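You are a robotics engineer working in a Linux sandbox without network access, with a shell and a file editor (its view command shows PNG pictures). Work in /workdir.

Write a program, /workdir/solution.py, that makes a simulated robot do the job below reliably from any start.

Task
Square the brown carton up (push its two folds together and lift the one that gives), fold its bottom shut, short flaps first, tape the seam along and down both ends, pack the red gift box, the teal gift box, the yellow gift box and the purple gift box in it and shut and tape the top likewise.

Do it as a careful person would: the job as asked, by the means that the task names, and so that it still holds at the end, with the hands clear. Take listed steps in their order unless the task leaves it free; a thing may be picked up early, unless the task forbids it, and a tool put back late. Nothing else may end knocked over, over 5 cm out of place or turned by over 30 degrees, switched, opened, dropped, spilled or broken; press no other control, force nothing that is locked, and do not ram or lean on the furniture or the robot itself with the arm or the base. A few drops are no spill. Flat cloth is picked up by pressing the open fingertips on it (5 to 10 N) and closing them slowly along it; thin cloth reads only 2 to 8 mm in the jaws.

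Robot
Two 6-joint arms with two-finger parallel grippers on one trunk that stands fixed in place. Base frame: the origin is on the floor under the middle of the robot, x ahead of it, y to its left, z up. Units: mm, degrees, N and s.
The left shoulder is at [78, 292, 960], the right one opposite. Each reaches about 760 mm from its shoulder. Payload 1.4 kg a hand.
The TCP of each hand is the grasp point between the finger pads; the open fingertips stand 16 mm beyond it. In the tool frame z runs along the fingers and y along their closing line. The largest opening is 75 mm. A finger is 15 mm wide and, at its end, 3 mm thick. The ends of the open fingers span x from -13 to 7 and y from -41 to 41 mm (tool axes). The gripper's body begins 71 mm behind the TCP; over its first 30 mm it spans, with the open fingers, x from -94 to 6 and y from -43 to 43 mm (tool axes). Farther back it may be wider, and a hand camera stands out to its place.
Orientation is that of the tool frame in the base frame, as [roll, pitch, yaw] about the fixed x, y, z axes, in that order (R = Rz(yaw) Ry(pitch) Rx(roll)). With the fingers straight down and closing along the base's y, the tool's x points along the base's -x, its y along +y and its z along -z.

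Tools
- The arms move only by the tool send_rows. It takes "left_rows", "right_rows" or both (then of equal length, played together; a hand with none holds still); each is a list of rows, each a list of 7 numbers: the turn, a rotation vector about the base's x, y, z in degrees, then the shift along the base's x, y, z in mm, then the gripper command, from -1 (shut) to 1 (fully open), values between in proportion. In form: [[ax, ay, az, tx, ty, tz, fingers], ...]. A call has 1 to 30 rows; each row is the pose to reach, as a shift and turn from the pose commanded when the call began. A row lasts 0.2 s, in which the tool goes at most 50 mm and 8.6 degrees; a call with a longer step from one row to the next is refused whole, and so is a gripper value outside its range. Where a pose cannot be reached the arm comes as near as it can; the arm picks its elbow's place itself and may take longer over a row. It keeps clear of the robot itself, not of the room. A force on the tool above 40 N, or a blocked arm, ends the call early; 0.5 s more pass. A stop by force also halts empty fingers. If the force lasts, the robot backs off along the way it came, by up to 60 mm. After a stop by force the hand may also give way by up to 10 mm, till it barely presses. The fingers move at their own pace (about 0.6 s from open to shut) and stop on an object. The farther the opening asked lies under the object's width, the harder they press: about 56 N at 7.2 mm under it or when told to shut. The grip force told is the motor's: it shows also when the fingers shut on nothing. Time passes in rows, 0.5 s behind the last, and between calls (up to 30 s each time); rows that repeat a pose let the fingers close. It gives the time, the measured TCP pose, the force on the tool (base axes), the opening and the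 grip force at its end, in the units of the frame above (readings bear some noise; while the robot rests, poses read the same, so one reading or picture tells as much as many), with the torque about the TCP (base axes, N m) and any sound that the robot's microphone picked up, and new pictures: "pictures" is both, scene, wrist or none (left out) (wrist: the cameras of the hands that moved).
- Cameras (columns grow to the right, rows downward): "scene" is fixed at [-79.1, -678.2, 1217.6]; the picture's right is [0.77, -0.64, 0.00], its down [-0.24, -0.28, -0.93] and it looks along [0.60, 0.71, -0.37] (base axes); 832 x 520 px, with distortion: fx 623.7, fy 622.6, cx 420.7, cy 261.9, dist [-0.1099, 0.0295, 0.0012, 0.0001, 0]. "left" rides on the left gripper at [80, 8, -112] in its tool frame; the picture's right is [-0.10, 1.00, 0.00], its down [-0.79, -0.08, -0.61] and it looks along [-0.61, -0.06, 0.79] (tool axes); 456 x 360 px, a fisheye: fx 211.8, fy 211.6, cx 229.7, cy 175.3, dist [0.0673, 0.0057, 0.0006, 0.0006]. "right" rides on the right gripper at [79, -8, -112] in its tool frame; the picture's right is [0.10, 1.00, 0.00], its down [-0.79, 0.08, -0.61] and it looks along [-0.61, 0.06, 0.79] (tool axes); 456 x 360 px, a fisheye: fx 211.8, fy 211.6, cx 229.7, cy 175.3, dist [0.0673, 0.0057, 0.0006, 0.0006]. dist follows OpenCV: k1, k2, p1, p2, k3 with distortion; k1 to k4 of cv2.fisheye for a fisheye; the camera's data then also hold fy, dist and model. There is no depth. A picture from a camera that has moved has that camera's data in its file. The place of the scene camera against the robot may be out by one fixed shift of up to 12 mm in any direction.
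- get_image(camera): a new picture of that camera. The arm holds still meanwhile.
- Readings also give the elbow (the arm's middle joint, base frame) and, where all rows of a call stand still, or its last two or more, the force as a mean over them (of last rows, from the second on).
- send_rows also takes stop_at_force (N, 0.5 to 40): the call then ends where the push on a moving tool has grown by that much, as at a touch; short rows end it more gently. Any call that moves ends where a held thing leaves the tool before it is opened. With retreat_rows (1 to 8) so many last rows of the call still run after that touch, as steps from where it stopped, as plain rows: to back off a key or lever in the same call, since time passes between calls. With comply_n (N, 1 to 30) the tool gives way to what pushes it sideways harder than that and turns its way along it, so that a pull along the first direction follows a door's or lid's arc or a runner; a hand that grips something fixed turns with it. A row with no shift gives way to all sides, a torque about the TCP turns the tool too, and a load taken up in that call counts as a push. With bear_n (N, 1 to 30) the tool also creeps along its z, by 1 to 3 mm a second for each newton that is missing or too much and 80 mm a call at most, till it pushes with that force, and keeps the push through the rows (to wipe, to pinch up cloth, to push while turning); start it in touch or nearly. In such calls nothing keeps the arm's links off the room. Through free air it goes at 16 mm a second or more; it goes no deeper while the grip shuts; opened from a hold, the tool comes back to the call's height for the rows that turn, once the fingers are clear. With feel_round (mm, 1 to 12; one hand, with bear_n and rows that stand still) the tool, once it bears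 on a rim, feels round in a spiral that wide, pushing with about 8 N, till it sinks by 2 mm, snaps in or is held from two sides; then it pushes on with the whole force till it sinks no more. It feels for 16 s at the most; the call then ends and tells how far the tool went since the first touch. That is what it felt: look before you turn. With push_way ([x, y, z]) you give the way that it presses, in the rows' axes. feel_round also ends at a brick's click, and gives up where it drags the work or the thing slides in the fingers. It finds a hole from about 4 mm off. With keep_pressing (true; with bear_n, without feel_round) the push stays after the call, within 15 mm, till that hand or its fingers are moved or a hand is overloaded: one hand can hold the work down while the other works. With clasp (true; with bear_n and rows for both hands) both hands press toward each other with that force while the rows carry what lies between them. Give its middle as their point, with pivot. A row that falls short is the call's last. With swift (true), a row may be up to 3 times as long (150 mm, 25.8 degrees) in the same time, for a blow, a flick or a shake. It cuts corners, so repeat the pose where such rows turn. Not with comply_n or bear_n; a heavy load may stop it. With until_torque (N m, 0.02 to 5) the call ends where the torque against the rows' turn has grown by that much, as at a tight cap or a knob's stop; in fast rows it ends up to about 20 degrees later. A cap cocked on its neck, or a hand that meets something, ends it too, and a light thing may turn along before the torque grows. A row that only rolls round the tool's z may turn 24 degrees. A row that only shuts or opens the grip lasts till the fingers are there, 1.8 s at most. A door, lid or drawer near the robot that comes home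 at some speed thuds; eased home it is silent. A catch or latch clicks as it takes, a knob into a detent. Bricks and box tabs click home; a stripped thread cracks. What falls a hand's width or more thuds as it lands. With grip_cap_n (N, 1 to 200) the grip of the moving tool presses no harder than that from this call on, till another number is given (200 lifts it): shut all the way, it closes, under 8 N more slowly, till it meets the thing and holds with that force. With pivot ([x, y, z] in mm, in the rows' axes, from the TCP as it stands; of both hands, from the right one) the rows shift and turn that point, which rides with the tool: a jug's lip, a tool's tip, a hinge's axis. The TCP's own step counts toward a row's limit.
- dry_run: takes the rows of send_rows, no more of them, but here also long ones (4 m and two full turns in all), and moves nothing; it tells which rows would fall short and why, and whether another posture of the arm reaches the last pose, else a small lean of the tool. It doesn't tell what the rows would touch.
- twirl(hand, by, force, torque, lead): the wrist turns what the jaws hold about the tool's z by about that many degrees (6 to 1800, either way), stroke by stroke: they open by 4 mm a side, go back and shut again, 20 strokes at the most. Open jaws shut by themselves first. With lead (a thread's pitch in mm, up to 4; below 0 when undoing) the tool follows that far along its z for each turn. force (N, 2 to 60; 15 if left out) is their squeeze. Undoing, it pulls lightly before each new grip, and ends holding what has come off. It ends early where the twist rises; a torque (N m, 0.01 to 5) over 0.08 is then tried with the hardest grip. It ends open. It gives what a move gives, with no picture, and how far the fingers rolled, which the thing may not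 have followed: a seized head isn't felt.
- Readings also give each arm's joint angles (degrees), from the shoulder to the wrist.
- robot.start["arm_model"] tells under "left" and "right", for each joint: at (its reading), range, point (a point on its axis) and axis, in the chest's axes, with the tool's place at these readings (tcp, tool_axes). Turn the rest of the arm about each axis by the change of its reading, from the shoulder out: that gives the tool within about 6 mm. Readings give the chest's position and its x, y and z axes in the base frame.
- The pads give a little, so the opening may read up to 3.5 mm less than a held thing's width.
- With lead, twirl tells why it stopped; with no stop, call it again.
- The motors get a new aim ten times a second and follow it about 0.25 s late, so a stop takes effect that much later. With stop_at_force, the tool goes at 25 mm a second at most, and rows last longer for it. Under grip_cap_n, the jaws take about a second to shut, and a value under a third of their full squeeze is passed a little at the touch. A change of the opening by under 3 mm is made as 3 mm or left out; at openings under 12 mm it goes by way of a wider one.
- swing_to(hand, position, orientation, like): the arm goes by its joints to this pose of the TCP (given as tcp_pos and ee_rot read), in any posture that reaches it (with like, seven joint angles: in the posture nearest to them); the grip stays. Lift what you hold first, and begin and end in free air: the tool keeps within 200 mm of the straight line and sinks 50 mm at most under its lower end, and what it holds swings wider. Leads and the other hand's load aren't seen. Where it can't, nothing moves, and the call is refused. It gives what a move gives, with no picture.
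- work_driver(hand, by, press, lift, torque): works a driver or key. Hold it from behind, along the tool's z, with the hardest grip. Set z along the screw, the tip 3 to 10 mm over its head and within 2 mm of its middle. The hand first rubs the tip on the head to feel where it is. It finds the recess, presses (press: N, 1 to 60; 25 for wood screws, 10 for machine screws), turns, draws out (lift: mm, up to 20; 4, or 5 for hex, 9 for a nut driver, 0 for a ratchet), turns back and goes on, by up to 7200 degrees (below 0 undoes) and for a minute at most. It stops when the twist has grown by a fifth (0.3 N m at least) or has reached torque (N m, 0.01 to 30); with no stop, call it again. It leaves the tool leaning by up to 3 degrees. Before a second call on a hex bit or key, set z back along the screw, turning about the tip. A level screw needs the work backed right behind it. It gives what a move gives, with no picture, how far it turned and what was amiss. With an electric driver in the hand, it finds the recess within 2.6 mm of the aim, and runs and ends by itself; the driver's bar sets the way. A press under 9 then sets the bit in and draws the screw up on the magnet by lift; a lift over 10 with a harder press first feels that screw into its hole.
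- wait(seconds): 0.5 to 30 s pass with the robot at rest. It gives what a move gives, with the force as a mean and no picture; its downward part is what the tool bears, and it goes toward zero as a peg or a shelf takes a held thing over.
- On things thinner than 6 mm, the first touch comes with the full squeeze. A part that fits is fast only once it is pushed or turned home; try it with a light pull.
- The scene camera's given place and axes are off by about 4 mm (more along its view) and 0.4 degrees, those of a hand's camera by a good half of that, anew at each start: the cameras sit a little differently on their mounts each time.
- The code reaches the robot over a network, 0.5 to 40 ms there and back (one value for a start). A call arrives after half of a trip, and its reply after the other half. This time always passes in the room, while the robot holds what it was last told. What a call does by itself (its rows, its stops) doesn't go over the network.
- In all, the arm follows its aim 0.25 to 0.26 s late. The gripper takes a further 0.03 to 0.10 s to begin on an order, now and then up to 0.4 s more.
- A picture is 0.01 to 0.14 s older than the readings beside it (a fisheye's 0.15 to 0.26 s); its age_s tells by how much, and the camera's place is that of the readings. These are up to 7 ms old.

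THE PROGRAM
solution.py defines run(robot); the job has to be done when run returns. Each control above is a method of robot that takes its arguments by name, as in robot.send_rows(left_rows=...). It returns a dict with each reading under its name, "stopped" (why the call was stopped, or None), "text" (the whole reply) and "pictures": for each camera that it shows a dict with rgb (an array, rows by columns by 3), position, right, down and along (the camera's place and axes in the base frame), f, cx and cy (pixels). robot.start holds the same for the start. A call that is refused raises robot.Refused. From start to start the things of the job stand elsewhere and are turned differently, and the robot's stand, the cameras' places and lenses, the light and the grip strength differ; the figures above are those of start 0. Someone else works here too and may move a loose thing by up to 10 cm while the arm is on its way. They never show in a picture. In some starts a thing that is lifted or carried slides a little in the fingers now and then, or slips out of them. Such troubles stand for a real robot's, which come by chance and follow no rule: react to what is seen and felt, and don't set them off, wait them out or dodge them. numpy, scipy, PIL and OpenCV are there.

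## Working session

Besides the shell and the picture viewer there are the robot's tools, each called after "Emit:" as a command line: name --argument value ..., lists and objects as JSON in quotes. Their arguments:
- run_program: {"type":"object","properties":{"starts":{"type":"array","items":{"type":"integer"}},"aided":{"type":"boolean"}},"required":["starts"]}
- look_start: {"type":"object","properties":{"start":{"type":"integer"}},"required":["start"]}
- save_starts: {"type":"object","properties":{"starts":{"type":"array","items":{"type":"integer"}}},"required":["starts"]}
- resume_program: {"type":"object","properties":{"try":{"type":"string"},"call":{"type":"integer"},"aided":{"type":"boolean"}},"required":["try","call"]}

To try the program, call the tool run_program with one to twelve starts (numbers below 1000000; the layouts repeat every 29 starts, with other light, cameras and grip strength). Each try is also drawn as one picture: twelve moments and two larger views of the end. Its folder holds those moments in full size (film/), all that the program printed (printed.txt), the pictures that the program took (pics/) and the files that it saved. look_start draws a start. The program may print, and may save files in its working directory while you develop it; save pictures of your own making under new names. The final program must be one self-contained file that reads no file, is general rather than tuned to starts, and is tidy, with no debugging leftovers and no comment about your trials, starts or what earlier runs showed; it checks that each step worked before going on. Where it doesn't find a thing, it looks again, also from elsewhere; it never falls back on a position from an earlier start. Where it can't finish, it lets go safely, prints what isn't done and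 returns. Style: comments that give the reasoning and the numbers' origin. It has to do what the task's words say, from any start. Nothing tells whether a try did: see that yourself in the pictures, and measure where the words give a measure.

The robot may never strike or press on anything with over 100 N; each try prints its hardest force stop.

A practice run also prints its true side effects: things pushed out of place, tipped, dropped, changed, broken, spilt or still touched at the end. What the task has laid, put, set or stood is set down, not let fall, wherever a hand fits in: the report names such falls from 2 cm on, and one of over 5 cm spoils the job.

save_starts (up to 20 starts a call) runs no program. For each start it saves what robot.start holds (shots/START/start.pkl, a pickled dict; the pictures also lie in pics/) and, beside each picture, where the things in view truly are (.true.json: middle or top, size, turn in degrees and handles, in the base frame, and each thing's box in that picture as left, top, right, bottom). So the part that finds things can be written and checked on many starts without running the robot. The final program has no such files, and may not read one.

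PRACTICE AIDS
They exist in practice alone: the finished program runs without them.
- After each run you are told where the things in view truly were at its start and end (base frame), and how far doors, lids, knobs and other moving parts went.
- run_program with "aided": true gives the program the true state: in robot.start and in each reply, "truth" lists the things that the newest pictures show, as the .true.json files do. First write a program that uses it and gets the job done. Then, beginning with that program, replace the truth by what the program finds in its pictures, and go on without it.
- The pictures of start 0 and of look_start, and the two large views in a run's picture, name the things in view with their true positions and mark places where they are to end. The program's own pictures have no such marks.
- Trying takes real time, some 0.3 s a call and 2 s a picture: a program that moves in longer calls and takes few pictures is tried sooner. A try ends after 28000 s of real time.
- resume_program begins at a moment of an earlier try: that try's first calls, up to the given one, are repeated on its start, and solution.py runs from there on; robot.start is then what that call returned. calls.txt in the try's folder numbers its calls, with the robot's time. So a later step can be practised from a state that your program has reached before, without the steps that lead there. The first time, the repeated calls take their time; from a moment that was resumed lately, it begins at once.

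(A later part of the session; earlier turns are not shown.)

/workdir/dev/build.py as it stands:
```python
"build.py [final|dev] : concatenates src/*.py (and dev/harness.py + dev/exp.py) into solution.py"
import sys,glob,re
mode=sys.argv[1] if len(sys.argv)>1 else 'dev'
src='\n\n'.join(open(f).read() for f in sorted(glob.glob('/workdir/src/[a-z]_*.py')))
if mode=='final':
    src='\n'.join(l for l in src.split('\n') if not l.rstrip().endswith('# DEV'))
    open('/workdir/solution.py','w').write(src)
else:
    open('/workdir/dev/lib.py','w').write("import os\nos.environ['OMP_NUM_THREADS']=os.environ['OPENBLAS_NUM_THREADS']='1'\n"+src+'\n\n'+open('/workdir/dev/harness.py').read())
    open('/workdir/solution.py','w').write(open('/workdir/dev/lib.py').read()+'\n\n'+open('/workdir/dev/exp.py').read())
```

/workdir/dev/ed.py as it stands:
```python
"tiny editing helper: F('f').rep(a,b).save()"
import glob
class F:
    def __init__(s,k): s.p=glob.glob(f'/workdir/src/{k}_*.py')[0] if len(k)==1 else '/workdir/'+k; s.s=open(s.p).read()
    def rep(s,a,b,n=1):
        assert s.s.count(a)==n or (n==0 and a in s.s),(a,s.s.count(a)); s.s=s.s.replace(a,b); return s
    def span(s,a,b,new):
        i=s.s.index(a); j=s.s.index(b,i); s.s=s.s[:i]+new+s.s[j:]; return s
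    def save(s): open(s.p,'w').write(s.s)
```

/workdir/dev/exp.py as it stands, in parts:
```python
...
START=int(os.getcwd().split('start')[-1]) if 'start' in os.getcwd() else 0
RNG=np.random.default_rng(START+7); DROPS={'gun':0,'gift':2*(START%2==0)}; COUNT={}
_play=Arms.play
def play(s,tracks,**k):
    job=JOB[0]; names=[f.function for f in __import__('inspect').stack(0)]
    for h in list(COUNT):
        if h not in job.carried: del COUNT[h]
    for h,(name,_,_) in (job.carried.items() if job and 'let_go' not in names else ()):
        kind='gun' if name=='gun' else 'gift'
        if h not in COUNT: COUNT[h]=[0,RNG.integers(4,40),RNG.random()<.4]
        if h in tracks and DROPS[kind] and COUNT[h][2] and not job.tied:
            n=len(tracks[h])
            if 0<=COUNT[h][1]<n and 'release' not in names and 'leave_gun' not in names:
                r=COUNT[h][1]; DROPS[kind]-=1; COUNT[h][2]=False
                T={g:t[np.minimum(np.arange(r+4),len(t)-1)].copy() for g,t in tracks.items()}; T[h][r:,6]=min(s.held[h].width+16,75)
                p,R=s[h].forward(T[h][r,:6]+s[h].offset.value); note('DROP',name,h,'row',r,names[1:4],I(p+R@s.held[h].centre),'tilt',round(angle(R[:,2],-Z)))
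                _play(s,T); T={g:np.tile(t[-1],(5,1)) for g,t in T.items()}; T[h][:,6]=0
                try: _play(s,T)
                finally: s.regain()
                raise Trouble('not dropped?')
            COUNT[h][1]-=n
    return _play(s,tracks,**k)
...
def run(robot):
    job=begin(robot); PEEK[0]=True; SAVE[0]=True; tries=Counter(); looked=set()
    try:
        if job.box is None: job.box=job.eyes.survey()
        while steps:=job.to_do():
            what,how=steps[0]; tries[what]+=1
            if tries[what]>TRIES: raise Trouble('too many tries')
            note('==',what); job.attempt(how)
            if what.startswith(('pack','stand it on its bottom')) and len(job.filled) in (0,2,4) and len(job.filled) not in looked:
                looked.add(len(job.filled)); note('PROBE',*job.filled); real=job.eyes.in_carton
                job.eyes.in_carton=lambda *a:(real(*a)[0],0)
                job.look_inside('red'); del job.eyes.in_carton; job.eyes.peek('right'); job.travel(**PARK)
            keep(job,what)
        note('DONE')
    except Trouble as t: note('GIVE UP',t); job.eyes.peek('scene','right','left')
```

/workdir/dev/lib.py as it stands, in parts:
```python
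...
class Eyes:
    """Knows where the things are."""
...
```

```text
truly, at the end (base frame, mm): brown carton middle [548.0, -108.0, 792.0], turned -53.0 degrees; red gift box middle [461.0, 197.0, 786.0], turned 178.0 degrees; brown carton inside top [487.0, -154.0, 748.0], turned -53.0 degrees; teal gift box middle [362.0, 205.0, 786.0], turned 171.0 degrees; yellow gift box middle [453.0, 97.0, 786.0], turned 173.0 degrees; purple gift box middle [353.0, 106.0, 786.0], turned -180.0 degrees; brown carton back top flap middle [427.0, -201.0, 881.0], turned to 0.8 degrees (shut 90.0, open 0.0); brown carton right top flap middle [555.0, -244.0, 877.0], turned to -0.0 degrees (shut 90.0, open 0.0); brown carton front top flap middle [548.0, -108.0, 881.0], turned to 0.2 degrees (shut 90.0, open 0.0); brown carton left top flap middle [420.0, -65.0, 877.0], turned to 0.0 degrees (shut 90.0, open 0.0); brown carton back wall middle [426.0, -201.0, 792.0], turned to 90.3 degrees (shut 90.0, open 0.0); brown carton right wall middle [555.0, -244.0, 792.0], turned to 89.7 degrees (shut 90.0, open 0.0); brown carton right bottom flap middle [532.0, -213.0, 746.0], turned to 90.0 degrees (shut 90.0, open 0.0); brown carton back bottom flap middle [457.0, -178.0, 742.0], turned to 90.2 degrees (shut 90.0, open 0.0); brown carton left wall middle [420.0, -65.0, 792.0], turned to 89.7 degrees (shut 90.0, open 0.0); brown carton front bottom flap middle [518.0, -131.0, 742.0], turned to 90.3 degrees (shut 90.0, open 0.0)
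truly, parts that move: brown carton left bottom flap turns from 90 (shut) to 0 (open) degrees: 0 at the start, 0 to 152.7 on the way, 90 at the end; brown carton front bottom flap turns from 90 (shut) to 0 (open) degrees: 0 at the start, -0.6 to 90.4 on the way, 90.3 at the end; brown carton left wall turns from 90 (shut) to 0 (open) degrees: 2 at the start, 2 to 135 on the way, 89.7 at the end; brown carton back bottom flap turns from 90 (shut) to 0 (open) degrees: 0 at the start, -11.6 to 90.4 on the way, 90.2 at the end; brown carton right bottom flap turns from 90 (shut) to 0 (open) degrees: -0 at the start, -1.1 to 149.5 on the way, 90 at the end; brown carton back wall turns from 90 (shut) to 0 (open) degrees: 178 at the start, 45 to 178 on the way, 90.3 at the end; brown carton left top flap turns from 90 (shut) to 0 (open) degrees: 0 at the start, 0 to 0 on the way, 0 at the end; brown carton right wall turns from 90 (shut) to 0 (open) degrees: 2 at the start, 2 to 135 on the way, 89.7 at the end
Traceback (most recent call last):
  File "solution.py", line 2759, in run
    job.look_inside('red'); del job.eyes.in_carton; job.eyes.peek('right'); job.travel(**PARK)
    ~~~~~~~~~~~~~~~^^^^^^^
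  File "solution.py", line 2413, in look_inside
    if eyes.in_carton(name, spots, box)[1] > 0.015:
       ~~~~~~~~~~~~~~^^^^^^^^^^^^^^^^^^
  File "solution.py", line 2758, in <lambda>
    job.eyes.in_carton=lambda *a:(real(*a)[0],0)
                                  ~~~~^^^^
  File "solution.py", line 1431, in in_carton
    view = self.take("right")
  File "solution.py", line 1223, in take
    taken(self, name, picture, joints)  # DEV
    ~~~~~^^^^^^^^^^^^^^^^^^^^^^^^^^^^^
  File "solution.py", line 2599, in taken
    pickle.dump((name,picture,joints,(lambda b:b[b[:,2]<ALOFT])(np.vstack([e.arms.body(h) for h in SIDE]))+[0,0,0,3],dict(TRUTH),enc(JOB[0].box),enc({k:v for k,v in e.__dict__.items() if k not in('robot','arms','cameras','views')})),open(f'take{CALL[0]}.pkl','wb'))
    ~~~~~~~~~~~^^^^^^^^^^^^^^^^^^^^^^^^^^^^^^^^^^^^^^^^^^^^^^^^^^^^^^^^^^^^^^^^^^^^^^^^^^^^^^^^^^^^^^^^^^^^^^^^^^^^^^^^^^^^^^^^^^^^^^^^^^^^^^^^^^^^^^^^^^^^^^^^^^^^^^^^^^^^^^^^^^^^^^^^^^^^^^^^^^^^^^^^^^^^^^^^^^^^^^^^^^^^^^^^^^^^^^^^^^^^^^^^^^^^^^^^^^^^^^^^^^^^^^^^^^
AttributeError: Can't get local object 'run.<locals>.<lambda>'

start 319: the program crashed; ended at 620 s after 338 calls; force stops 0; side effects: none; picture: runs/104_start319/film.png
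truly, at the start (base frame, mm): brown carton middle [458.0, -33.0, 742.0], turned -75.0 degrees; red gift box middle [521.0, 204.0, 786.0], turned 104.0 degrees; brown carton inside top [415.0, -45.0, 818.0], turned -75.0 degrees; teal gift box middle [502.0, 303.0, 786.0], turned 97.0 degrees; yellow gift box middle [422.0, 186.0, 786.0], turned 99.0 degrees; purple gift box middle [404.0, 285.0, 786.0], turned 106.0 degrees; brown carton left bottom flap middle [366.0, -21.0, 748.0], turned to 0.0 degrees (shut 90.0, open 0.0); brown carton front bottom flap middle [372.0, -56.0, 742.0], turned to 0.0 degrees (shut 90.0, open 0.0); brown carton left wall middle [448.0, 1.0, 748.0], turned to 2.0 degrees (shut 90.0, open 0.0); gift board middle [462.0, 244.0, 744.0], turned 101.0 degrees; brown carton back bottom flap middle [411.0, -201.0, 751.0], turned to 0.0 degrees (shut 90.0, open 0.0); brown carton left top flap middle [530.0, 23.0, 748.0], turned to 0.0 degrees (shut 90.0, open 0.0); brown carton right bottom flap middle [424.0, -234.0, 744.0], turned to -0.0 degrees (shut 90.0, open 0.0); brown carton back wall middle [497.0, -177.0, 751.0], turned to 178.0 degrees (shut 90.0, open 0.0); brown carton right wall middle [506.0, -212.0, 744.0], turned to 2.0 degrees (shut 90.0, open 0.0); brown carton back top flap middle [583.0, -154.0, 751.0], turned to 0.0 degrees (shut 90.0, open 0.0)
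truly, at the end (base frame, mm): brown carton middle [543.0, -112.0, 792.0], turned -54.0 degrees; red gift box middle [521.0, 204.0, 786.0], turned 104.0 degrees; brown carton inside top [480.0, -158.0, 748.0], turned -54.0 degrees; teal gift box middle [502.0, 303.0, 786.0], turned 97.0 degrees; yellow gift box middle [422.0, 186.0, 786.0], turned 99.0 degrees; purple gift box middle [404.0, 285.0, 786.0], turned 106.0 degrees; brown carton left top flap middle [415.0, -68.0, 877.0], turned to 0.0 degrees (shut 90.0, open 0.0); brown carton back top flap middle [419.0, -204.0, 881.0], turned to 0.3 degrees (shut 90.0, open 0.0); brown carton front top flap middle [542.0, -113.0, 881.0], turned to 0.3 degrees (shut 90.0, open 0.0); brown carton left wall middle [415.0, -68.0, 792.0], turned to 89.3 degrees (shut 90.0, open 0.0); brown carton right top flap middle [547.0, -249.0, 877.0], turned to 0.0 degrees (shut 90.0, open 0.0); brown carton back wall middle [419.0, -204.0, 792.0], turned to 90.7 degrees (shut 90.0, open 0.0); brown carton left bottom flap middle [438.0, -98.0, 746.0], turned to 90.0 degrees (shut 90.0, open 0.0); brown carton back bottom flap middle [450.0, -182.0, 742.0], turned to 90.2 degrees (shut 90.0, open 0.0); brown carton front bottom flap middle [512.0, -135.0, 742.0], turned to 90.3 degrees (shut 90.0, open 0.0); brown carton right wall middle [547.0, -249.0, 792.0], turned to 89.3 degrees (shut 90.0, open 0.0)
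truly, parts that move: brown carton left bottom flap turns from 90 (shut) to 0 (open) degrees: 0 at the start, 0 to 151.8 on the way, 90 at the end; brown carton front bottom flap turns from 90 (shut) to 0 (open) degrees: 0 at the start, -0.7 to 90.4 on the way, 90.3 at the end; brown carton left wall turns from 90 (shut) to 0 (open) degrees: 2 at the start, 2 to 135 on the way, 89.3 at the end; brown carton back bottom flap turns from 90 (shut) to 0 (open) degrees: 0 at the start, -15.5 to 90.4 on the way, 90.2 at the end; brown carton left top flap turns from 90 (shut) to 0 (open) degrees: 0 at the start, 0 to 0 on the way, 0 at the end; brown carton right bottom flap turns from 90 (shut) to 0 (open) degrees: -0 at the start, -1 to 149.6 on the way, 90 at the end; brown carton back wall turns from 90 (shut) to 0 (open) degrees: 178 at the start, 45 to 178 on the way, 90.7 at the end; brown carton right wall turns from 90 (shut) to 0 (open) degrees: 2 at the start, 2 to 135 on the way, 89.3 at the end
Traceback (most recent call last):
  File "solution.py", line 2759, in run
    job.look_inside('red'); del job.eyes.in_carton; job.eyes.peek('right'); job.travel(**PARK)
    ~~~~~~~~~~~~~~~^^^^^^^
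  File "solution.py", line 2413, in look_inside
    if eyes.in_carton(name, spots, box)[1] > 0.015:
       ~~~~~~~~~~~~~~^^^^^^^^^^^^^^^^^^
  File "solution.py", line 2758, in <lambda>
    job.eyes.in_carton=lambda *a:(real(*a)[0],0)
                                  ~~~~^^^^
  File "solution.py", line 1431, in in_carton
    view = self.take("right")
  File "solution.py", line 1223, in take
    taken(self, name, picture, joints)  # DEV
    ~~~~~^^^^^^^^^^^^^^^^^^^^^^^^^^^^^
  File "solution.py", line 2599, in taken
    pickle.dump((name,picture,joints,(lambda b:b[b[:,2]<ALOFT])(np.vstack([e.arms.body(h) for h in SIDE]))+[0,0,0,3],dict(TRUTH),enc(JOB[0].box),enc({k:v for k,v in e.__dict__.items() if k not in('robot','arms','cameras','views')})),open(f'take{CALL[0]}.pkl','wb'))
    ~~~~~~~~~~~^^^^^^^^^^^^^^^^^^^^^^^^^^^^^^^^^^^^^^^^^^^^^^^^^^^^^^^^^^^^^^^^^^^^^^^^^^^^^^^^^^^^^^^^^^^^^^^^^^^^^^^^^^^^^^^^^^^^^^^^^^^^^^^^^^^^^^^^^^^^^^^^^^^^^^^^^^^^^^^^^^^^^^^^^^^^^^^^^^^^^^^^^^^^^^^^^^^^^^^^^^^^^^^^^^^^^^^^^^^^^^^^^^^^^^^^^^^^^^^^^^^^^^^^^^
AttributeError: Can't get local object 'run.<locals>.<lambda>'

start 320: the program crashed; ended at 633 s after 343 calls; force stops 0; side effects: none; picture: runs/104_start320/film.png
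truly, at the start (base frame, mm): red gift box middle [492.0, 91.0, 786.0], turned 94.0 degrees; brown carton inside top [473.0, -152.0, 818.0], turned -78.0 degrees; teal gift box middle [490.0, 191.0, 786.0], turned 87.0 degrees; yellow gift box middle [392.0, 89.0, 786.0], turned 89.0 degrees; purple gift box middle [390.0, 189.0, 786.0], turned 96.0 degrees; brown carton left bottom flap middle [426.0, -126.0, 748.0], turned to 0.0 degrees (shut 90.0, open 0.0); brown carton front bottom flap middle [430.0, -161.0, 742.0], turned to 0.0 degrees (shut 90.0, open 0.0); gift board middle [441.0, 140.0, 744.0], turned 91.0 degrees; brown carton left wall middle [509.0, -108.0, 748.0], turned to 2.0 degrees (shut 90.0, open 0.0); brown carton back bottom flap middle [462.0, -308.0, 751.0], turned to 0.0 degrees (shut 90.0, open 0.0); brown carton left top flap middle [592.0, -90.0, 748.0], turned to 0.0 degrees (shut 90.0, open 0.0); brown carton right bottom flap middle [473.0, -341.0, 744.0], turned to -0.0 degrees (shut 90.0, open 0.0); brown carton back wall middle [548.0, -289.0, 751.0], turned to 178.0 degrees (shut 90.0, open 0.0); brown carton right wall middle [556.0, -323.0, 744.0], turned to 2.0 degrees (shut 90.0, open 0.0); brown carton back top flap middle [635.0, -270.0, 751.0], turned to 0.0 degrees (shut 90.0, open 0.0)
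truly, at the end (base frame, mm): brown carton middle [544.0, -108.0, 792.0], turned -55.0 degrees; red gift box middle [492.0, 91.0, 786.0], turned 94.0 degrees; brown carton inside top [481.0, -153.0, 748.0], turned -55.0 degrees; teal gift box middle [490.0, 191.0, 786.0], turned 87.0 degrees; yellow gift box middle [392.0, 89.0, 786.0], turned 89.0 degrees; purple gift box middle [390.0, 189.0, 786.0], turned 96.0 degrees; brown carton back top flap middle [423.0, -202.0, 881.0], turned to 0.4 degrees (shut 90.0, open 0.0); brown carton right top flap middle [548.0, -246.0, 877.0], turned to 0.0 degrees (shut 90.0, open 0.0); brown carton front top flap middle [544.0, -108.0, 881.0], turned to 0.2 degrees (shut 90.0, open 0.0); brown carton back wall middle [423.0, -203.0, 792.0], turned to 92.6 degrees (shut 90.0, open 0.0); brown carton left top flap middle [418.0, -64.0, 877.0], turned to -0.0 degrees (shut 90.0, open 0.0); brown carton right wall middle [548.0, -247.0, 792.0], turned to 87.4 degrees (shut 90.0, open 0.0); brown carton right bottom flap middle [525.0, -216.0, 746.0], turned to 90.0 degrees (shut 90.0, open 0.0); brown carton back bottom flap middle [454.0, -180.0, 742.0], turned to 90.1 degrees (shut 90.0, open 0.0); brown carton left wall middle [418.0, -64.0, 792.0], turned to 87.4 degrees (shut 90.0, open 0.0); brown carton front bottom flap middle [513.0, -130.0, 742.0], turned to 90.3 degrees (shut 90.0, open 0.0)
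truly, parts that move: brown carton left bottom flap turns from 90 (shut) to 0 (open) degrees: 0 at the start, 0 to 153.7 on the way, 90.9 at the end; brown carton front bottom flap turns from 90 (shut) to 0 (open) degrees: 0 at the start, -1 to 90.4 on the way, 90.3 at the end; brown carton left wall turns from 90 (shut) to 0 (open) degrees: 2 at the start, 2 to 135 on the way, 87.4 at the end; brown carton back bottom flap turns from 90 (shut) to 0 (open) degrees: 0 at the start, -12.4 to 90.4 on the way, 90.1 at the end; brown carton left top flap turns from 90 (shut) to 0 (open) degrees: 0 at the start, 0 to 0 on the way, -0 at the end; brown carton right bottom flap turns from 90 (shut) to 0 (open) degrees: -0 at the start, -1 to 151.8 on the way, 90 at the end; brown carton back wall turns from 90 (shut) to 0 (open) degrees: 178 at the start, 45 to 178 on the way, 92.6 at the end; brown carton right wall turns from 90 (shut) to 0 (open) degrees: 2 at the start, 2 to 135 on the way, 87.4 at the end
Traceback (most recent call last):
  File "solution.py", line 2759, in run
    job.look_inside('red'); del job.eyes.in_carton; job.eyes.peek('right'); job.travel(**PARK)
    ~~~~~~~~~~~~~~~^^^^^^^
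  File "solution.py", line 2413, in look_inside
    if eyes.in_carton(name, spots, box)[1] > 0.015:
       ~~~~~~~~~~~~~~^^^^^^^^^^^^^^^^^^
  File "solution.py", line 2758, in <lambda>
    job.eyes.in_carton=lambda *a:(real(*a)[0],0)
                                  ~~~~^^^^
  File "solution.py", line 1431, in in_carton
    view = self.take("right")
  File "solution.py", line 1223, in take
    taken(self, name, picture, joints)  # DEV
    ~~~~~^^^^^^^^^^^^^^^^^^^^^^^^^^^^^
  File "solution.py", line 2599, in taken
    pickle.dump((name,picture,joints,(lambda b:b[b[:,2]<ALOFT])(np.vstack([e.arms.body(h) for h in SIDE]))+[0,0,0,3],dict(TRUTH),enc(JOB[0].box),enc({k:v for k,v in e.__dict__.items() if k not in('robot','arms','cameras','views')})),open(f'take{CALL[0]}.pkl','wb'))
    ~~~~~~~~~~~^^^^^^^^^^^^^^^^^^^^^^^^^^^^^^^^^^^^^^^^^^^^^^^^^^^^^^^^^^^^^^^^^^^^^^^^^^^^^^^^^^^^^^^^^^^^^^^^^^^^^^^^^^^^^^^^^^^^^^^^^^^^^^^^^^^^^^^^^^^^^^^^^^^^^^^^^^^^^^^^^^^^^^^^^^^^^^^^^^^^^^^^^^^^^^^^^^^^^^^^^^^^^^^^^^^^^^^^^^^^^^^^^^^^^^^^^^^^^^^^^^^^^^^^^^
AttributeError: Can't get local object 'run.<locals>.<lambda>'

start 321: the program crashed; ended at 723 s after 383 calls; force stops 0; side effects: none; picture: runs/104_start321/film.png
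truly, at the start (base frame, mm): red gift box middle [536.0, 93.0, 786.0], turned 101.0 degrees; brown carton inside top [454.0, -157.0, 818.0], turned -74.0 degrees; teal gift box middle [521.0, 191.0, 786.0], turned 94.0 degrees; yellow gift box middle [437.0, 78.0, 786.0], turned 96.0 degrees; purple gift box middle [422.0, 177.0, 786.0], turned 103.0 degrees; gift board middle [479.0, 135.0, 744.0], turned 98.0 degrees; brown carton left bottom flap middle [406.0, -135.0, 748.0], turned to 0.0 degrees (shut 90.0, open 0.0); brown carton front bottom flap middle [412.0, -170.0, 742.0], turned to 0.0 degrees (shut 90.0, open 0.0); brown carton left wall middle [487.0, -111.0, 748.0], turned to 2.0 degrees (shut 90.0, open 0.0); brown carton back bottom flap middle [454.0, -314.0, 751.0], turned to 0.0 degrees (shut 90.0, open 0.0); brown carton left top flap middle [569.0, -87.0, 748.0], turned to 0.0 degrees (shut 90.0, open 0.0); brown carton right bottom flap middle [467.0, -346.0, 744.0], turned to -0.0 degrees (shut 90.0, open 0.0); brown carton front top flap middle [583.0, -120.0, 742.0], turned to 0.0 degrees (shut 90.0, open 0.0); brown carton back wall middle [539.0, -289.0, 751.0], turned to 178.0 degrees (shut 90.0, open 0.0)
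truly, at the end (base frame, mm): brown carton middle [540.0, -110.0, 792.0], turned -54.0 degrees; red gift box middle [536.0, 93.0, 786.0], turned 101.0 degrees; brown carton inside top [477.0, -155.0, 748.0], turned -54.0 degrees; teal gift box middle [521.0, 191.0, 786.0], turned 94.0 degrees; yellow gift box middle [462.0, 106.0, 786.0], turned 95.0 degrees; purple gift box middle [422.0, 177.0, 786.0], turned 103.0 degrees; brown carton back top flap middle [416.0, -201.0, 881.0], turned to 0.8 degrees (shut 90.0, open 0.0); brown carton right top flap middle [543.0, -246.0, 877.0], turned to -0.0 degrees (shut 90.0, open 0.0); brown carton front top flap middle [540.0, -110.0, 881.0], turned to 0.4 degrees (shut 90.0, open 0.0); brown carton left top flap middle [413.0, -65.0, 877.0], turned to 0.0 degrees (shut 90.0, open 0.0); brown carton back wall middle [416.0, -201.0, 792.0], turned to 90.8 degrees (shut 90.0, open 0.0); brown carton right wall middle [543.0, -247.0, 792.0], turned to 89.2 degrees (shut 90.0, open 0.0); brown carton right bottom flap middle [521.0, -216.0, 746.0], turned to 90.1 degrees (shut 90.0, open 0.0); brown carton back bottom flap middle [447.0, -179.0, 742.0], turned to 90.2 degrees (shut 90.0, open 0.0); brown carton left wall middle [413.0, -65.0, 792.0], turned to 89.2 degrees (shut 90.0, open 0.0); brown carton front bottom flap middle [509.0, -132.0, 742.0], turned to 90.3 degrees (shut 90.0, open 0.0)
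truly, parts that move: brown carton left bottom flap turns from 90 (shut) to 0 (open) degrees: 0 at the start, -0.1 to 153.6 on the way, 90.2 at the end; brown carton front bottom flap turns from 90 (shut) to 0 (open) degrees: 0 at the start, -0.6 to 90.4 on the way, 90.3 at the end; brown carton left wall turns from 90 (shut) to 0 (open) degrees: 2 at the start, 2 to 135 on the way, 89.2 at the end; brown carton back bottom flap turns from 90 (shut) to 0 (open) degrees: 0 at the start, -11.4 to 90.4 on the way, 90.2 at the end; brown carton left top flap turns from 90 (shut) to 0 (open) degrees: 0 at the start, 0 to 0 on the way, 0 at the end; brown carton right bottom flap turns from 90 (shut) to 0 (open) degrees: -0 at the start, -0.9 to 150 on the way, 90.1 at the end; brown carton front top flap turns from 90 (shut) to 0 (open) degrees: 0 at the start, -10.7 to 11.8 on the way, 0.4 at the end; brown carton back wall turns from 90 (shut) to 0 (open) degrees: 178 at the start, 45 to 178 on the way, 90.8 at the end
Traceback (most recent call last):
  File "solution.py", line 2759, in run
    job.look_inside('red'); del job.eyes.in_carton; job.eyes.peek('right'); job.travel(**PARK)
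    ~~~~~~~~~~~~~~~^^^^^^^
  File "solution.py", line 2413, in look_inside
    if eyes.in_carton(name, spots, box)[1] > 0.015:
       ~~~~~~~~~~~~~~^^^^^^^^^^^^^^^^^^
  File "solution.py", line 2758, in <lambda>
    job.eyes.in_carton=lambda *a:(real(*a)[0],0)
                                  ~~~~^^^^
  File "solution.py", line 1431, in in_carton
    view = self.take("right")
  File "solution.py", line 1223, in take
    taken(self, name, picture, joints)  # DEV
    ~~~~~^^^^^^^^^^^^^^^^^^^^^^^^^^^^^
  File "solution.py", line 2599, in taken
    pickle.dump((name,picture,joints,(lambda b:b[b[:,2]<ALOFT])(np.vstack([e.arms.body(h) for h in SIDE]))+[0,0,0,3],dict(TRUTH),enc(JOB[0].box),enc({k:v for k,v in e.__dict__.items() if k not in('robot','arms','cameras','views')})),open(f'take{CALL[0]}.pkl','wb'))
    ~~~~~~~~~~~^^^^^^^^^^^^^^^^^^^^^^^^^^^^^^^^^^^^^^^^^^^^^^^^^^^^^^^^^^^^^^^^^^^^^^^^^^^^^^^^^^^^^^^^^^^^^^^^^^^^^^^^^^^^^^^^^^^^^^^^^^^^^^^^^^^^^^^^^^^^^^^^^^^^^^^^^^^^^^^^^^^^^^^^^^^^^^^^^^^^^^^^^^^^^^^^^^^^^^^^^^^^^^^^^^^^^^^^^^^^^^^^^^^^^^^^^^^^^^^^^^^^^^^^^^
AttributeError: Can't get local object 'run.<locals>.<lambda>'

start 322: the program crashed; ended at 631 s after 336 calls; force stops 0; side effects: none; picture: runs/104_start322/film.png
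truly, at the start (base frame, mm): red gift box middle [584.0, 84.0, 786.0], turned 92.0 degrees; brown carton inside top [432.0, -123.0, 818.0], turned -106.0 degrees; teal gift box middle [586.0, 184.0, 786.0], turned 85.0 degrees; yellow gift box middle [484.0, 87.0, 786.0], turned 87.0 degrees; purple gift box middle [486.0, 186.0, 786.0], turned 94.0 degrees; brown carton front bottom flap middle [389.0, -111.0, 742.0], turned to 0.0 degrees (shut 90.0, open 0.0); brown carton left bottom flap middle [403.0, -78.0, 748.0], turned to 0.0 degrees (shut 90.0, open 0.0); brown carton back bottom flap middle [347.0, -255.0, 751.0], turned to 0.0 degrees (shut 90.0, open 0.0); brown carton right bottom flap middle [341.0, -289.0, 744.0], turned to -0.0 degrees (shut 90.0, open 0.0); brown carton left wall middle [484.0, -102.0, 748.0], turned to 2.0 degrees (shut 90.0, open 0.0); brown carton back wall middle [432.0, -280.0, 751.0], turned to 178.0 degrees (shut 90.0, open 0.0); brown carton right wall middle [422.0, -314.0, 744.0], turned to 2.0 degrees (shut 90.0, open 0.0); gift board middle [535.0, 135.0, 744.0], turned 89.0 degrees; brown carton left top flap middle [566.0, -126.0, 748.0], turned to 0.0 degrees (shut 90.0, open 0.0); brown carton front top flap middle [560.0, -161.0, 742.0], turned to 0.0 degrees (shut 90.0, open 0.0); brown carton back top flap middle [517.0, -305.0, 751.0], turned to 0.0 degrees (shut 90.0, open 0.0)
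truly, at the end (base frame, mm): brown carton middle [543.0, -110.0, 792.0], turned -54.0 degrees; red gift box middle [584.0, 84.0, 786.0], turned 92.0 degrees; brown carton inside top [481.0, -154.0, 748.0], turned -54.0 degrees; teal gift box middle [586.0, 184.0, 786.0], turned 85.0 degrees; yellow gift box middle [484.0, 87.0, 786.0], turned 87.0 degrees; purple gift box middle [486.0, 186.0, 786.0], turned 94.0 degrees; brown carton left top flap middle [416.0, -64.0, 877.0], turned to 0.0 degrees (shut 90.0, open 0.0); brown carton back top flap middle [419.0, -200.0, 881.0], turned to 0.5 degrees (shut 90.0, open 0.0); brown carton front top flap middle [543.0, -110.0, 881.0], turned to 0.4 degrees (shut 90.0, open 0.0); brown carton left wall middle [416.0, -64.0, 792.0], turned to 89.5 degrees (shut 90.0, open 0.0); brown carton right top flap middle [546.0, -246.0, 877.0], turned to -0.0 degrees (shut 90.0, open 0.0); brown carton back wall middle [419.0, -200.0, 792.0], turned to 90.5 degrees (shut 90.0, open 0.0); brown carton left bottom flap middle [438.0, -95.0, 746.0], turned to 90.0 degrees (shut 90.0, open 0.0); brown carton back bottom flap middle [450.0, -178.0, 742.0], turned to 90.2 degrees (shut 90.0, open 0.0); brown carton front bottom flap middle [512.0, -132.0, 742.0], turned to 90.3 degrees (shut 90.0, open 0.0); brown carton right wall middle [546.0, -246.0, 792.0], turned to 89.5 degrees (shut 90.0, open 0.0)
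truly, parts that move: brown carton front bottom flap turns from 90 (shut) to 0 (open) degrees: 0 at the start, -1.1 to 90.4 on the way, 90.3 at the end; brown carton left bottom flap turns from 90 (shut) to 0 (open) degrees: 0 at the start, 0 to 150 on the way, 90 at the end; brown carton back bottom flap turns from 90 (shut) to 0 (open) degrees: 0 at the start, -11 to 90.4 on the way, 90.2 at the end; brown carton right bottom flap turns from 90 (shut) to 0 (open) degrees: -0 at the start, -0.4 to 151.2 on the way, 90 at the end; brown carton left wall turns from 90 (shut) to 0 (open) degrees: 2 at the start, 2 to 135 on the way, 89.5 at the end; brown carton back wall turns from 90 (shut) to 0 (open) degrees: 178 at the start, 45 to 178 on the way, 90.5 at the end; brown carton right wall turns from 90 (shut) to 0 (open) degrees: 2 at the start, 2 to 135 on the way, 89.5 at the end; brown carton left top flap turns from 90 (shut) to 0 (open) degrees: 0 at the start, 0 to 0 on the way, 0 at the end
Traceback (most recent call last):
  File "solution.py", line 2759, in run
    job.look_inside('red'); del job.eyes.in_carton; job.eyes.peek('right'); job.travel(**PARK)
    ~~~~~~~~~~~~~~~^^^^^^^
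  File "solution.py", line 2413, in look_inside
    if eyes.in_carton(name, spots, box)[1] > 0.015:
       ~~~~~~~~~~~~~~^^^^^^^^^^^^^^^^^^
  File "solution.py", line 2758, in <lambda>
    job.eyes.in_carton=lambda *a:(real(*a)[0],0)
                                  ~~~~^^^^
  File "solution.py", line 1431, in in_carton
    view = self.take("right")
  File "solution.py", line 1223, in take
    taken(self, name, picture, joints)  # DEV
    ~~~~~^^^^^^^^^^^^^^^^^^^^^^^^^^^^^
  File "solution.py", line 2599, in taken
    pickle.dump((name,picture,joints,(lambda b:b[b[:,2]<ALOFT])(np.vstack([e.arms.body(h) for h in SIDE]))+[0,0,0,3],dict(TRUTH),enc(JOB[0].box),enc({k:v for k,v in e.__dict__.items() if k not in('robot','arms','cameras','views')})),open(f'take{CALL[0]}.pkl','wb'))
    ~~~~~~~~~~~^^^^^^^^^^^^^^^^^^^^^^^^^^^^^^^^^^^^^^^^^^^^^^^^^^^^^^^^^^^^^^^^^^^^^^^^^^^^^^^^^^^^^^^^^^^^^^^^^^^^^^^^^^^^^^^^^^^^^^^^^^^^^^^^^^^^^^^^^^^^^^^^^^^^^^^^^^^^^^^^^^^^^^^^^^^^^^^^^^^^^^^^^^^^^^^^^^^^^^^^^^^^^^^^^^^^^^^^^^^^^^^^^^^^^^^^^^^^^^^^^^^^^^^^^^
AttributeError: Can't get local object 'run.<locals>.<lambda>'

start 323: the program crashed; ended at 614 s after 326 calls; force stops 0; side effects: none; picture: runs/104_start323/film.png
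truly, at the start (base frame, mm): red gift box middle [628.0, 74.0, 786.0], turned 102.0 degrees; brown carton inside top [488.0, -131.0, 818.0], turned -92.0 degrees; teal gift box middle [612.0, 173.0, 786.0], turned 95.0 degrees; yellow gift box middle [529.0, 58.0, 786.0], turned 97.0 degrees; purple gift box middle [513.0, 156.0, 786.0], turned 104.0 degrees; brown carton left bottom flap middle [450.0, -94.0, 748.0], turned to 0.0 degrees (shut 90.0, open 0.0); brown carton front bottom flap middle [444.0, -129.0, 742.0], turned to 0.0 degrees (shut 90.0, open 0.0); brown carton back bottom flap middle [438.0, -279.0, 751.0], turned to 0.0 degrees (shut 90.0, open 0.0); gift board middle [570.0, 115.0, 744.0], turned 99.0 degrees; brown carton left wall middle [534.0, -98.0, 748.0], turned to 2.0 degrees (shut 90.0, open 0.0); brown carton right bottom flap middle [440.0, -314.0, 744.0], turned to -0.0 degrees (shut 90.0, open 0.0); brown carton back wall middle [527.0, -283.0, 751.0], turned to 178.0 degrees (shut 90.0, open 0.0)
truly, at the end (base frame, mm): brown carton middle [535.0, -111.0, 792.0], turned -55.0 degrees; red gift box middle [628.0, 74.0, 786.0], turned 102.0 degrees; brown carton inside top [472.0, -155.0, 748.0], turned -55.0 degrees; teal gift box middle [612.0, 173.0, 786.0], turned 95.0 degrees; yellow gift box middle [529.0, 58.0, 786.0], turned 97.0 degrees; purple gift box middle [513.0, 156.0, 786.0], turned 104.0 degrees; brown carton left top flap middle [409.0, -65.0, 877.0], turned to 0.0 degrees (shut 90.0, open 0.0); brown carton back top flap middle [413.0, -203.0, 881.0], turned to 0.7 degrees (shut 90.0, open 0.0); brown carton front top flap middle [535.0, -111.0, 881.0], turned to 0.2 degrees (shut 90.0, open 0.0);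 brown carton left wall middle [409.0, -65.0, 792.0], turned to 88.0 degrees (shut 90.0, open 0.0); brown carton right top flap middle [538.0, -249.0, 877.0], turned to -0.4 degrees (shut 90.0, open 0.0); brown carton back wall middle [412.0, -203.0, 792.0], turned to 92.0 degrees (shut 90.0, open 0.0); brown carton left bottom flap middle [432.0, -96.0, 746.0], turned to 89.9 degrees (shut 90.0, open 0.0); brown carton back bottom flap middle [444.0, -181.0, 742.0], turned to 90.1 degrees (shut 90.0, open 0.0); brown carton front bottom flap middle [504.0, -133.0, 742.0], turned to 90.3 degrees (shut 90.0, open 0.0); brown carton right wall middle [538.0, -249.0, 792.0], turned to 88.0 degrees (shut 90.0, open 0.0)
truly, parts that move: brown carton left bottom flap turns from 90 (shut) to 0 (open) degrees: 0 at the start, 0 to 152.3 on the way, 89.9 at the end; brown carton front bottom flap turns from 90 (shut) to 0 (open) degrees: 0 at the start, -1.3 to 90.4 on the way, 90.3 at the end; brown carton back bottom flap turns from 90 (shut) to 0 (open) degrees: 0 at the start, -9.7 to 90.3 on the way, 90.1 at the end; brown carton left wall turns from 90 (shut) to 0 (open) degrees: 2 at the start, 2 to 135 on the way, 88 at the end; brown carton right bottom flap turns from 90 (shut) to 0 (open) degrees: -0 at the start, -2.9 to 148.5 on the way, 89.9 at the end; brown carton back wall turns from 90 (shut) to 0 (open) degrees: 178 at the start, 45 to 178 on the way, 92 at the end; brown carton right wall turns from 90 (shut) to 0 (open) degrees: 2 at the start, 2 to 135 on the way, 88 at the end; brown carton right top flap turns from 90 (shut) to 0 (open) degrees: -0 at the start, -0.5 to -0 on the way, -0.4 at the end
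Traceback (most recent call last):
  File "solution.py", line 2759, in run
    job.look_inside('red'); del job.eyes.in_carton; job.eyes.peek('right'); job.travel(**PARK)
    ~~~~~~~~~~~~~~~^^^^^^^
  File "solution.py", line 2413, in look_inside
    if eyes.in_carton(name, spots, box)[1] > 0.015:
       ~~~~~~~~~~~~~~^^^^^^^^^^^^^^^^^^
  File "solution.py", line 2758, in <lambda>
    job.eyes.in_carton=lambda *a:(real(*a)[0],0)
                                  ~~~~^^^^
  File "solution.py", line 1431, in in_carton
    view = self.take("right")
  File "solution.py", line 1223, in take
    taken(self, name, picture, joints)  # DEV
    ~~~~~^^^^^^^^^^^^^^^^^^^^^^^^^^^^^
  File "solution.py", line 2599, in taken
    pickle.dump((name,picture,joints,(lambda b:b[b[:,2]<ALOFT])(np.vstack([e.arms.body(h) for h in SIDE]))+[0,0,0,3],dict(TRUTH),enc(JOB[0].box),enc({k:v for k,v in e.__dict__.items() if k not in('robot','arms','cameras','views')})),open(f'take{CALL[0]}.pkl','wb'))
    ~~~~~~~~~~~^^^^^^^^^^^^^^^^^^^^^^^^^^^^^^^^^^^^^^^^^^^^^^^^^^^^^^^^^^^^^^^^^^^^^^^^^^^^^^^^^^^^^^^^^^^^^^^^^^^^^^^^^^^^^^^^^^^^^^^^^^^^^^^^^^^^^^^^^^^^^^^^^^^^^^^^^^^^^^^^^^^^^^^^^^^^^^^^^^^^^^^^^^^^^^^^^^^^^^^^^^^^^^^^^^^^^^^^^^^^^^^^^^^^^^^^^^^^^^^^^^^^^^^^^^
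AttributeError: Can't get local object 'run.<locals>.<lambda>'
```

```bash
cd /workdir/dev; python3 - <<'EOF'
from ed import F
F('dev/exp.py').rep("real=job.eyes.in_carton\n","real=Eyes.in_carton\n").rep("job.eyes.in_carton=lambda","Eyes.in_carton=lambda").rep("del job.eyes.in_carton;","Eyes.in_carton=real;").rep("2*(START%2==0)","3").rep("RNG.random()<.4","RNG.random()<.5").save()
EOF
cd ..; python3 dev/build.py; for s in 312 314 316 320 321; do grep KEPT runs/104_start$s/say.txt | tail -1; done; grep -E "TROUBLE|ledge|touch|LOOK|^==" runs/104_start312/say.txt | head -24 | cut -c1-150; grep -h -E "FOUND" runs/104_start*/say.txt | head
```

```text
=== KEPT tip the carton over at call 387
=== KEPT tip the carton over at call 318
=== KEPT tip the carton over at call 319
=== KEPT tip the carton over at call 321
=== KEPT tip the carton over at call 361
== open the flat carton
LOOK 94 [ 512.4 -118.7 -109.5    2.1    0.     0.     0.     0. ] lying
touch [2.4 1.9 1.6]
ledge -2.6
TROUBLE the left fingertip has missed the lower layer
LOOK 94 [ 512.5 -118.7 -109.6    2.1    0.     0.     0.     0. ] lying
=== KEPT open the flat carton at call 79
== open the flat carton
touch [1.6 1.9 1.8]
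ledge -2.6
TROUBLE the left fingertip has missed the lower layer
LOOK 94 [ 512.5 -118.8 -109.6    2.1    0.     0.     0.     0. ] lying
=== KEPT open the flat carton at call 103
== open the flat carton
touch [2.2 1.8 1.9]
ledge -0.7
LOOK 96 [ 522.6 -103.6 -111.     2.5    0.     0.     0.     0. ] lying
=== KEPT open the flat carton at call 129
== open the flat carton
touch [ 1.1 -0.7  1.8]
ledge -0.6
LOOK 84 [ 526.   -99.8 -110.    12.2    0.2    6.3   20.6   -0.5] lying
=== KEPT open the flat carton at call 155
== open the flat carton
FOUND yellow [452.5  98.3  -7.8 748.    0. ] 32 10
FOUND yellow [452.3  98.1  -8.  748.    0. ] 46 16
FOUND yellow [462.2 107.5  10.2 748.    0. ] 74 48
FOUND yellow [459.9 109.    0.2 748.    0. ] 49 19
```

```bash
cd /workdir; sed -n '/^== open the flat carton/,/KEPT open the flat carton at call 155/p' runs/104_start312/say.txt | grep -v -E "^ +locate|^check|^search|^travel|^why" | cut -c1-150 | head -130
```

```text
== open the flat carton
lie 348.7 0.2 [ 510. -115. -108.]
both [2.74 0 0 118.93] 12.1 28.8 0.0 0.0 [[0.68 0.73 0.04] [0.08 -0.02 -1]] [[-1 -0.03 -0.01] [0.01 0.03 -1]]
41 78s l(-149,52,26) e(-4,3,2) F(0,-1,0) o0 r(148,52,20) e(3,2,-3) F(0,-1,0) o0  
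sight [-1.5  0.3  0.7] [-1.7  1.9 -0.8] 95 186
44 79s l(-145,23,22) e(0,5,-1) F(0,-1,-1) o0 r(147,21,23) e(2,3,0) F(0,-2,0) o0  
45 80s l(-147,17,21) e(-2,-1,-2) F(0,-1,-1) o0 r(144,19,23) e(-1,0,0) F(0,-2,0) o0  
46 81s l(-147,12,26) e(-2,-6,2) F(0,1,0) o0 r(145,17,25) e(0,-2,1) F(0,0,0) o0  
47 83s l(-143,2,26) e(2,-3,2) F(0,-5,0) o0 r(146,4,23) e(0,0,0) F(0,-7,0) o0  
48 86s l(-151,2,19) e(7,-3,-1) F(-2,-4,0) o0 r(136,4,31) e(4,0,0) F(-2,-7,1) o0  
49 87s l(-155,2,19) e(3,-3,-1) F(-2,-4,0) o0 r(132,4,33) e(0,0,2) F(-2,-7,0) o0  
50 89s l(-158,49,21) e(0,-6,2) F(0,1,0) o0 r(133,49,33) e(1,-5,2) F(0,3,0) o0  
51 95s l(-322,242,306) e(1,-1,-1) F(0,1,0) o75 r(2,240,201) e(1,-4,-1) F(1,3,-1) o75  
LOOK 94 [ 512.4 -118.7 -109.5    2.1    0.     0.     0.     0. ] lying
lie 0.0 0.0 [ 512.4 -118.7 -109.5]
choose left 1.7 2.6 [[0.34 0.94 -0.03] [0.39 -0.17 -0.91]]
widest 34
55 102s l(-57,47,98) e(-1,-1,3) F(0,0,-1) o0 r(197,62,10) e(0,4,-3) F(-1,-3,0) o75  
sight [ 2.4  1.9 -1.3] [-0.1 -0.6  0.6] 97 145
58 103s l(-57,32,94) e(0,5,-2) F(0,-1,-1) o0 r(197,40,10) e(0,3,-3) F(-1,-2,0) o75  
59 104s l(-59,26,96) e(-2,-1,1) F(0,-1,0) o0 r(196,37,13) e(-1,0,0) F(-1,-1,0) o75  
60 105s l(-57,25,97) e(0,-2,1) F(0,0,0) o0  
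61 107s l(-52,18,65) e(5,1,2) F(0,-1,0) o0 r(198,6,17) e(1,1,4) F(-1,-2,0) o75  
62 109s l(-58,2,66) e(-1,-3,3) F(0,-3,-1) o0  
touch [2.4 1.9 1.6]
63 111s l(-60,8,99) e(-3,-6,-3) F(0,1,0) o0  
64 112s l(-59,3,98) e(-2,1,-4) F(0,0,0) o0 r(199,4,13) e(2,-1,0) F(-1,-1,0) o75  
65 114s l(-55,2,90) e(2,1,2) F(0,-1,-1) o0 r(198,-4,13) e(1,-2,0) F(0,-2,0) o75  
66 116s l(-56,0,78) e(0,-1,1) F(0,-1,0) o0  
67 119s l(-56,-5,78) e(1,-3,4) F(0,-10,-3) o0  
ledge -2.6
TROUBLE the left fingertip has missed the lower layer
      (489,-190,746)y-110 RW=2 t0
71 121s l(-57,10,85) e(0,0,0) F(0,0,0) o0 r(175,29,16) e(-1,0,0) F(0,0,0) o75  
72 123s l(-59,57,105) e(0,-2,-3) F(0,1,1) o0  
73 125s r(190,79,24) e(-1,-3,3) F(1,2,0) o75  
74 126s l(-62,98,108) e(-3,-5,0) F(0,2,1) o0 r(190,124,23) e(-1,-2,2) F(0,1,0) o75  
75 131s l(-314,241,317) e(2,-3,0) F(0,3,0) o74 r(5,244,206) e(0,0,3) F(0,0,0) o75  
LOOK 94 [ 512.5 -118.7 -109.6    2.1    0.     0.     0.     0. ] lying
   err [-1.6  0.6  0.2] 0.0 corner 2.0
79 134s  
=== KEPT open the flat carton at call 79
== open the flat carton
lie 0.0 0.0 [ 512.5 -118.7 -109.6]
choose left 1.7 2.6 [[0.34 0.94 -0.03] [0.39 -0.17 -0.91]]
widest 34
80 140s l(-56,50,95) e(0,3,-1) F(0,-1,-2) o0 r(197,55,14) e(0,-2,1) F(0,1,0) o75  
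sight [ 1.6  1.9 -1.6] [-0.2 -0.7  0.5] 97 147
83 141s l(-56,33,92) e(1,6,-3) F(0,-2,-1) o0 r(198,37,12) e(1,0,-1) F(0,0,0) o75  
84 142s l(-58,27,96) e(-2,-1,1) F(0,-1,-1) o0  
85 144s l(-56,14,64) e(1,-3,0) F(0,0,0) o0 r(197,8,13) e(0,3,-1) F(-1,-2,0) o75  
86 146s l(-57,2,68) e(0,-3,5) F(0,-3,-1) o0  
touch [1.6 1.9 1.8]
87 148s l(-60,7,102) e(-3,-6,0) F(0,2,1) o0  
88 149s l(-57,4,99) e(0,2,-2) F(0,-1,0) o0 r(196,4,13) e(-1,-1,0) F(0,-1,0) o75  
89 151s l(-53,1,92) e(4,0,4) F(0,-1,-1) o0 r(198,-4,16) e(1,-2,3) F(0,-2,0) o75  
90 152s l(-58,0,78) e(-1,-2,1) F(0,-1,0) o0  
91 156s l(-58,-5,78) e(-1,-3,4) F(0,-10,-3) o0  
ledge -2.6
TROUBLE the left fingertip has missed the lower layer
      (489,-190,746)y-110 RW=2 t0
95 158s l(-60,10,85) e(-2,0,0) F(0,0,0) o0 r(175,29,19) e(0,0,1) F(0,0,0) o75  
96 160s l(-59,57,105) e(0,-2,-2) F(0,1,0) o0  
97 162s r(189,78,25) e(-1,-4,2) F(1,3,0) o75  
98 163s l(-61,99,107) e(-2,-5,0) F(0,1,0) o0 r(189,123,24) e(-1,-3,1) F(1,2,0) o75  
99 169s l(-317,243,316) e(-1,-1,-2) F(0,1,0) o75 r(7,243,203) e(2,-1,0) F(0,1,0) o75  
LOOK 94 [ 512.5 -118.8 -109.6    2.1    0.     0.     0.     0. ] lying
   err [-1.6  0.6  0.2] 0.0 corner 2.0
103 171s  
=== KEPT open the flat carton at call 103
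== open the flat carton
lie 0.0 0.0 [ 512.5 -118.8 -109.6]
choose left 1.7 2.6 [[0.34 0.94 -0.03] [0.39 -0.17 -0.91]]
widest 34
104 177s l(-58,49,97) e(-1,2,2) F(0,-1,-1) o0 r(196,55,12) e(-1,-2,-1) F(0,2,1) o75  
sight [ 2.2  1.8 -1.3] [-0.1 -0.9  0.8] 97 144
107 179s l(-57,32,93) e(0,5,-2) F(0,-1,-1) o0 r(197,39,12) e(0,1,-1) F(-1,-1,0) o75  
108 180s l(-57,26,96) e(-1,-1,1) F(0,-1,-1) o0  
109 181s l(-55,17,66) e(2,-1,3) F(0,-1,-1) o0 r(200,6,15) e(2,1,1) F(-1,-2,0) o75  
110 183s l(-58,2,67) e(-1,-3,4) F(0,-4,-2) o0  
touch [2.2 1.8 1.9]
111 186s l(-62,7,99) e(-5,-7,-2) F(0,1,0) o0  
112 187s l(-59,5,97) e(-2,3,-4) F(0,-2,-1) o0 r(198,3,15) e(1,-2,1) F(0,-1,0) o75  
113 189s l(-53,-2,92) e(4,-3,3) F(0,-1,0) o0 r(198,-4,16) e(1,-1,2) F(-1,-3,0) o75  
114 191s l(-56,1,89) e(1,0,0) F(0,-1,-1) o0 r(198,-4,16) e(1,-1,2) F(-1,-3,-1) o75  
115 192s l(-58,1,78) e(-2,0,0) F(0,-1,0) o0  
116 196s l(-58,-3,76) e(-1,-1,1) F(0,-10,-3) o0  
ledge -0.7
117 198s l(-57,-5,76) e(0,-2,2) F(0,-9,-3) o0 r(163,-2,17) e(-14,1,3) F(-1,-1,0) o75  
118 202s r(146,73,10) e(-7,0,-3) F(1,2,1) o75  
119 208s r(148,75,14) e(-5,2,1) F(1,2,0) o75  
      t0
121 210s r(176,3,12) e(-1,2,-1) F(0,-1,0) o75  
122 213s l(-57,42,98) e(0,-5,2) F(0,1,1) o0 r(200,53,15) e(1,-4,2) F(1,2,0) o75  
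      t0
125 218s l(-314,232,322) e(0,1,1) F(0,-1,0) o74 r(5,230,208) e(-1,-1,0) F(0,1,0) o75  
LOOK 96 [ 522.6 -103.6 -111.     2.5    0.     0.     0.     0. ] lying
129 221s  
=== KEPT open the flat carton at call 129
== open the flat carton
lie 0.0 0.0 [ 522.6 -103.6 -111. ]
choose left 1.7 2.7 [[0.37 0.93 -0.01] [0.39 -0.17 -0.9]]
widest 34
130 227s l(-56,48,97) e(1,2,1) F(0,-1,-1) o0 r(195,60,11) e(-2,3,-2) F(-1,-2,0) o75  
sight [ 1.1 -0.7 -0.8] [ 0.  -1.1  0.4] 93 139
133 228s l(-53,31,94) e(4,5,-2) F(0,-2,-2) o0 r(197,40,12) e(0,3,-1) F(-1,-2,0) o75  
134 229s l(-57,26,96) e(0,-1,1) F(0,-1,-1) o0 r(197,36,14) e(0,-1,0) F(-1,-1,0) o75  
135 231s l(-57,17,65) e(0,0,1) F(0,-1,-1) o0 r(198,5,14) e(1,0,1) F(-1,-1,0) o75  
136 233s l(-59,2,68) e(-2,-3,4) F(0,-4,-2) o0  
touch [ 1.1 -0.7  1.8]
137 235s l(-59,8,103) e(-2,-5,2) F(0,0,-1) o0  
138 236s l(-58,4,101) e(-1,2,0) F(0,-2,-1) o0 r(198,3,15) e(1,-1,2) F(0,0,0) o75  
139 238s l(-58,-2,89) e(-1,-2,1) F(0,-1,0) o0 r(199,-5,17) e(2,-2,4) F(0,-2,0) o75  
140 240s l(-56,1,88) e(1,0,-1) F(0,-1,0) o0 r(197,-5,13) e(0,-2,0) F(-1,-2,-1) o75  
141 242s l(-56,1,78) e(1,0,1) F(0,-1,0) o0  
142 245s l(-56,-4,77) e(1,-1,2) F(0,-10,-3) o0  
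ledge -0.6
143 248s r(178,-5,10) e(1,-2,-4) F(-4,-1,0) o75  
144 252s l(-58,-3,75) e(-1,0,0) F(0,-10,-3) o0 r(158,68,7) e(5,-5,-6) F(-2,3,0) o75  
145 257s r(154,73,7) e(1,0,-6) F(-2,3,1) o75  
      t0
147 260s r(170,5,13) e(-7,5,0) F(0,0,0) o75  
148 263s l(-58,42,95) e(-1,-5,0) F(0,2,1) o0 r(199,54,13) e(0,-2,-1) F(1,2,0) o75  
      t0
151 268s l(-285,231,331) e(2,0,0) F(0,0,0) o75 r(30,228,208) e(0,-3,-1) F(0,2,0) o75  
LOOK 84 [ 526.   -99.8 -110.    12.2    0.2    6.3   20.6   -0.5] lying
   err [-1.6  1.3 -1.2] -0.2 corner 12.9
155 270s  
=== KEPT open the flat carton at call 155
== open the flat carton
```

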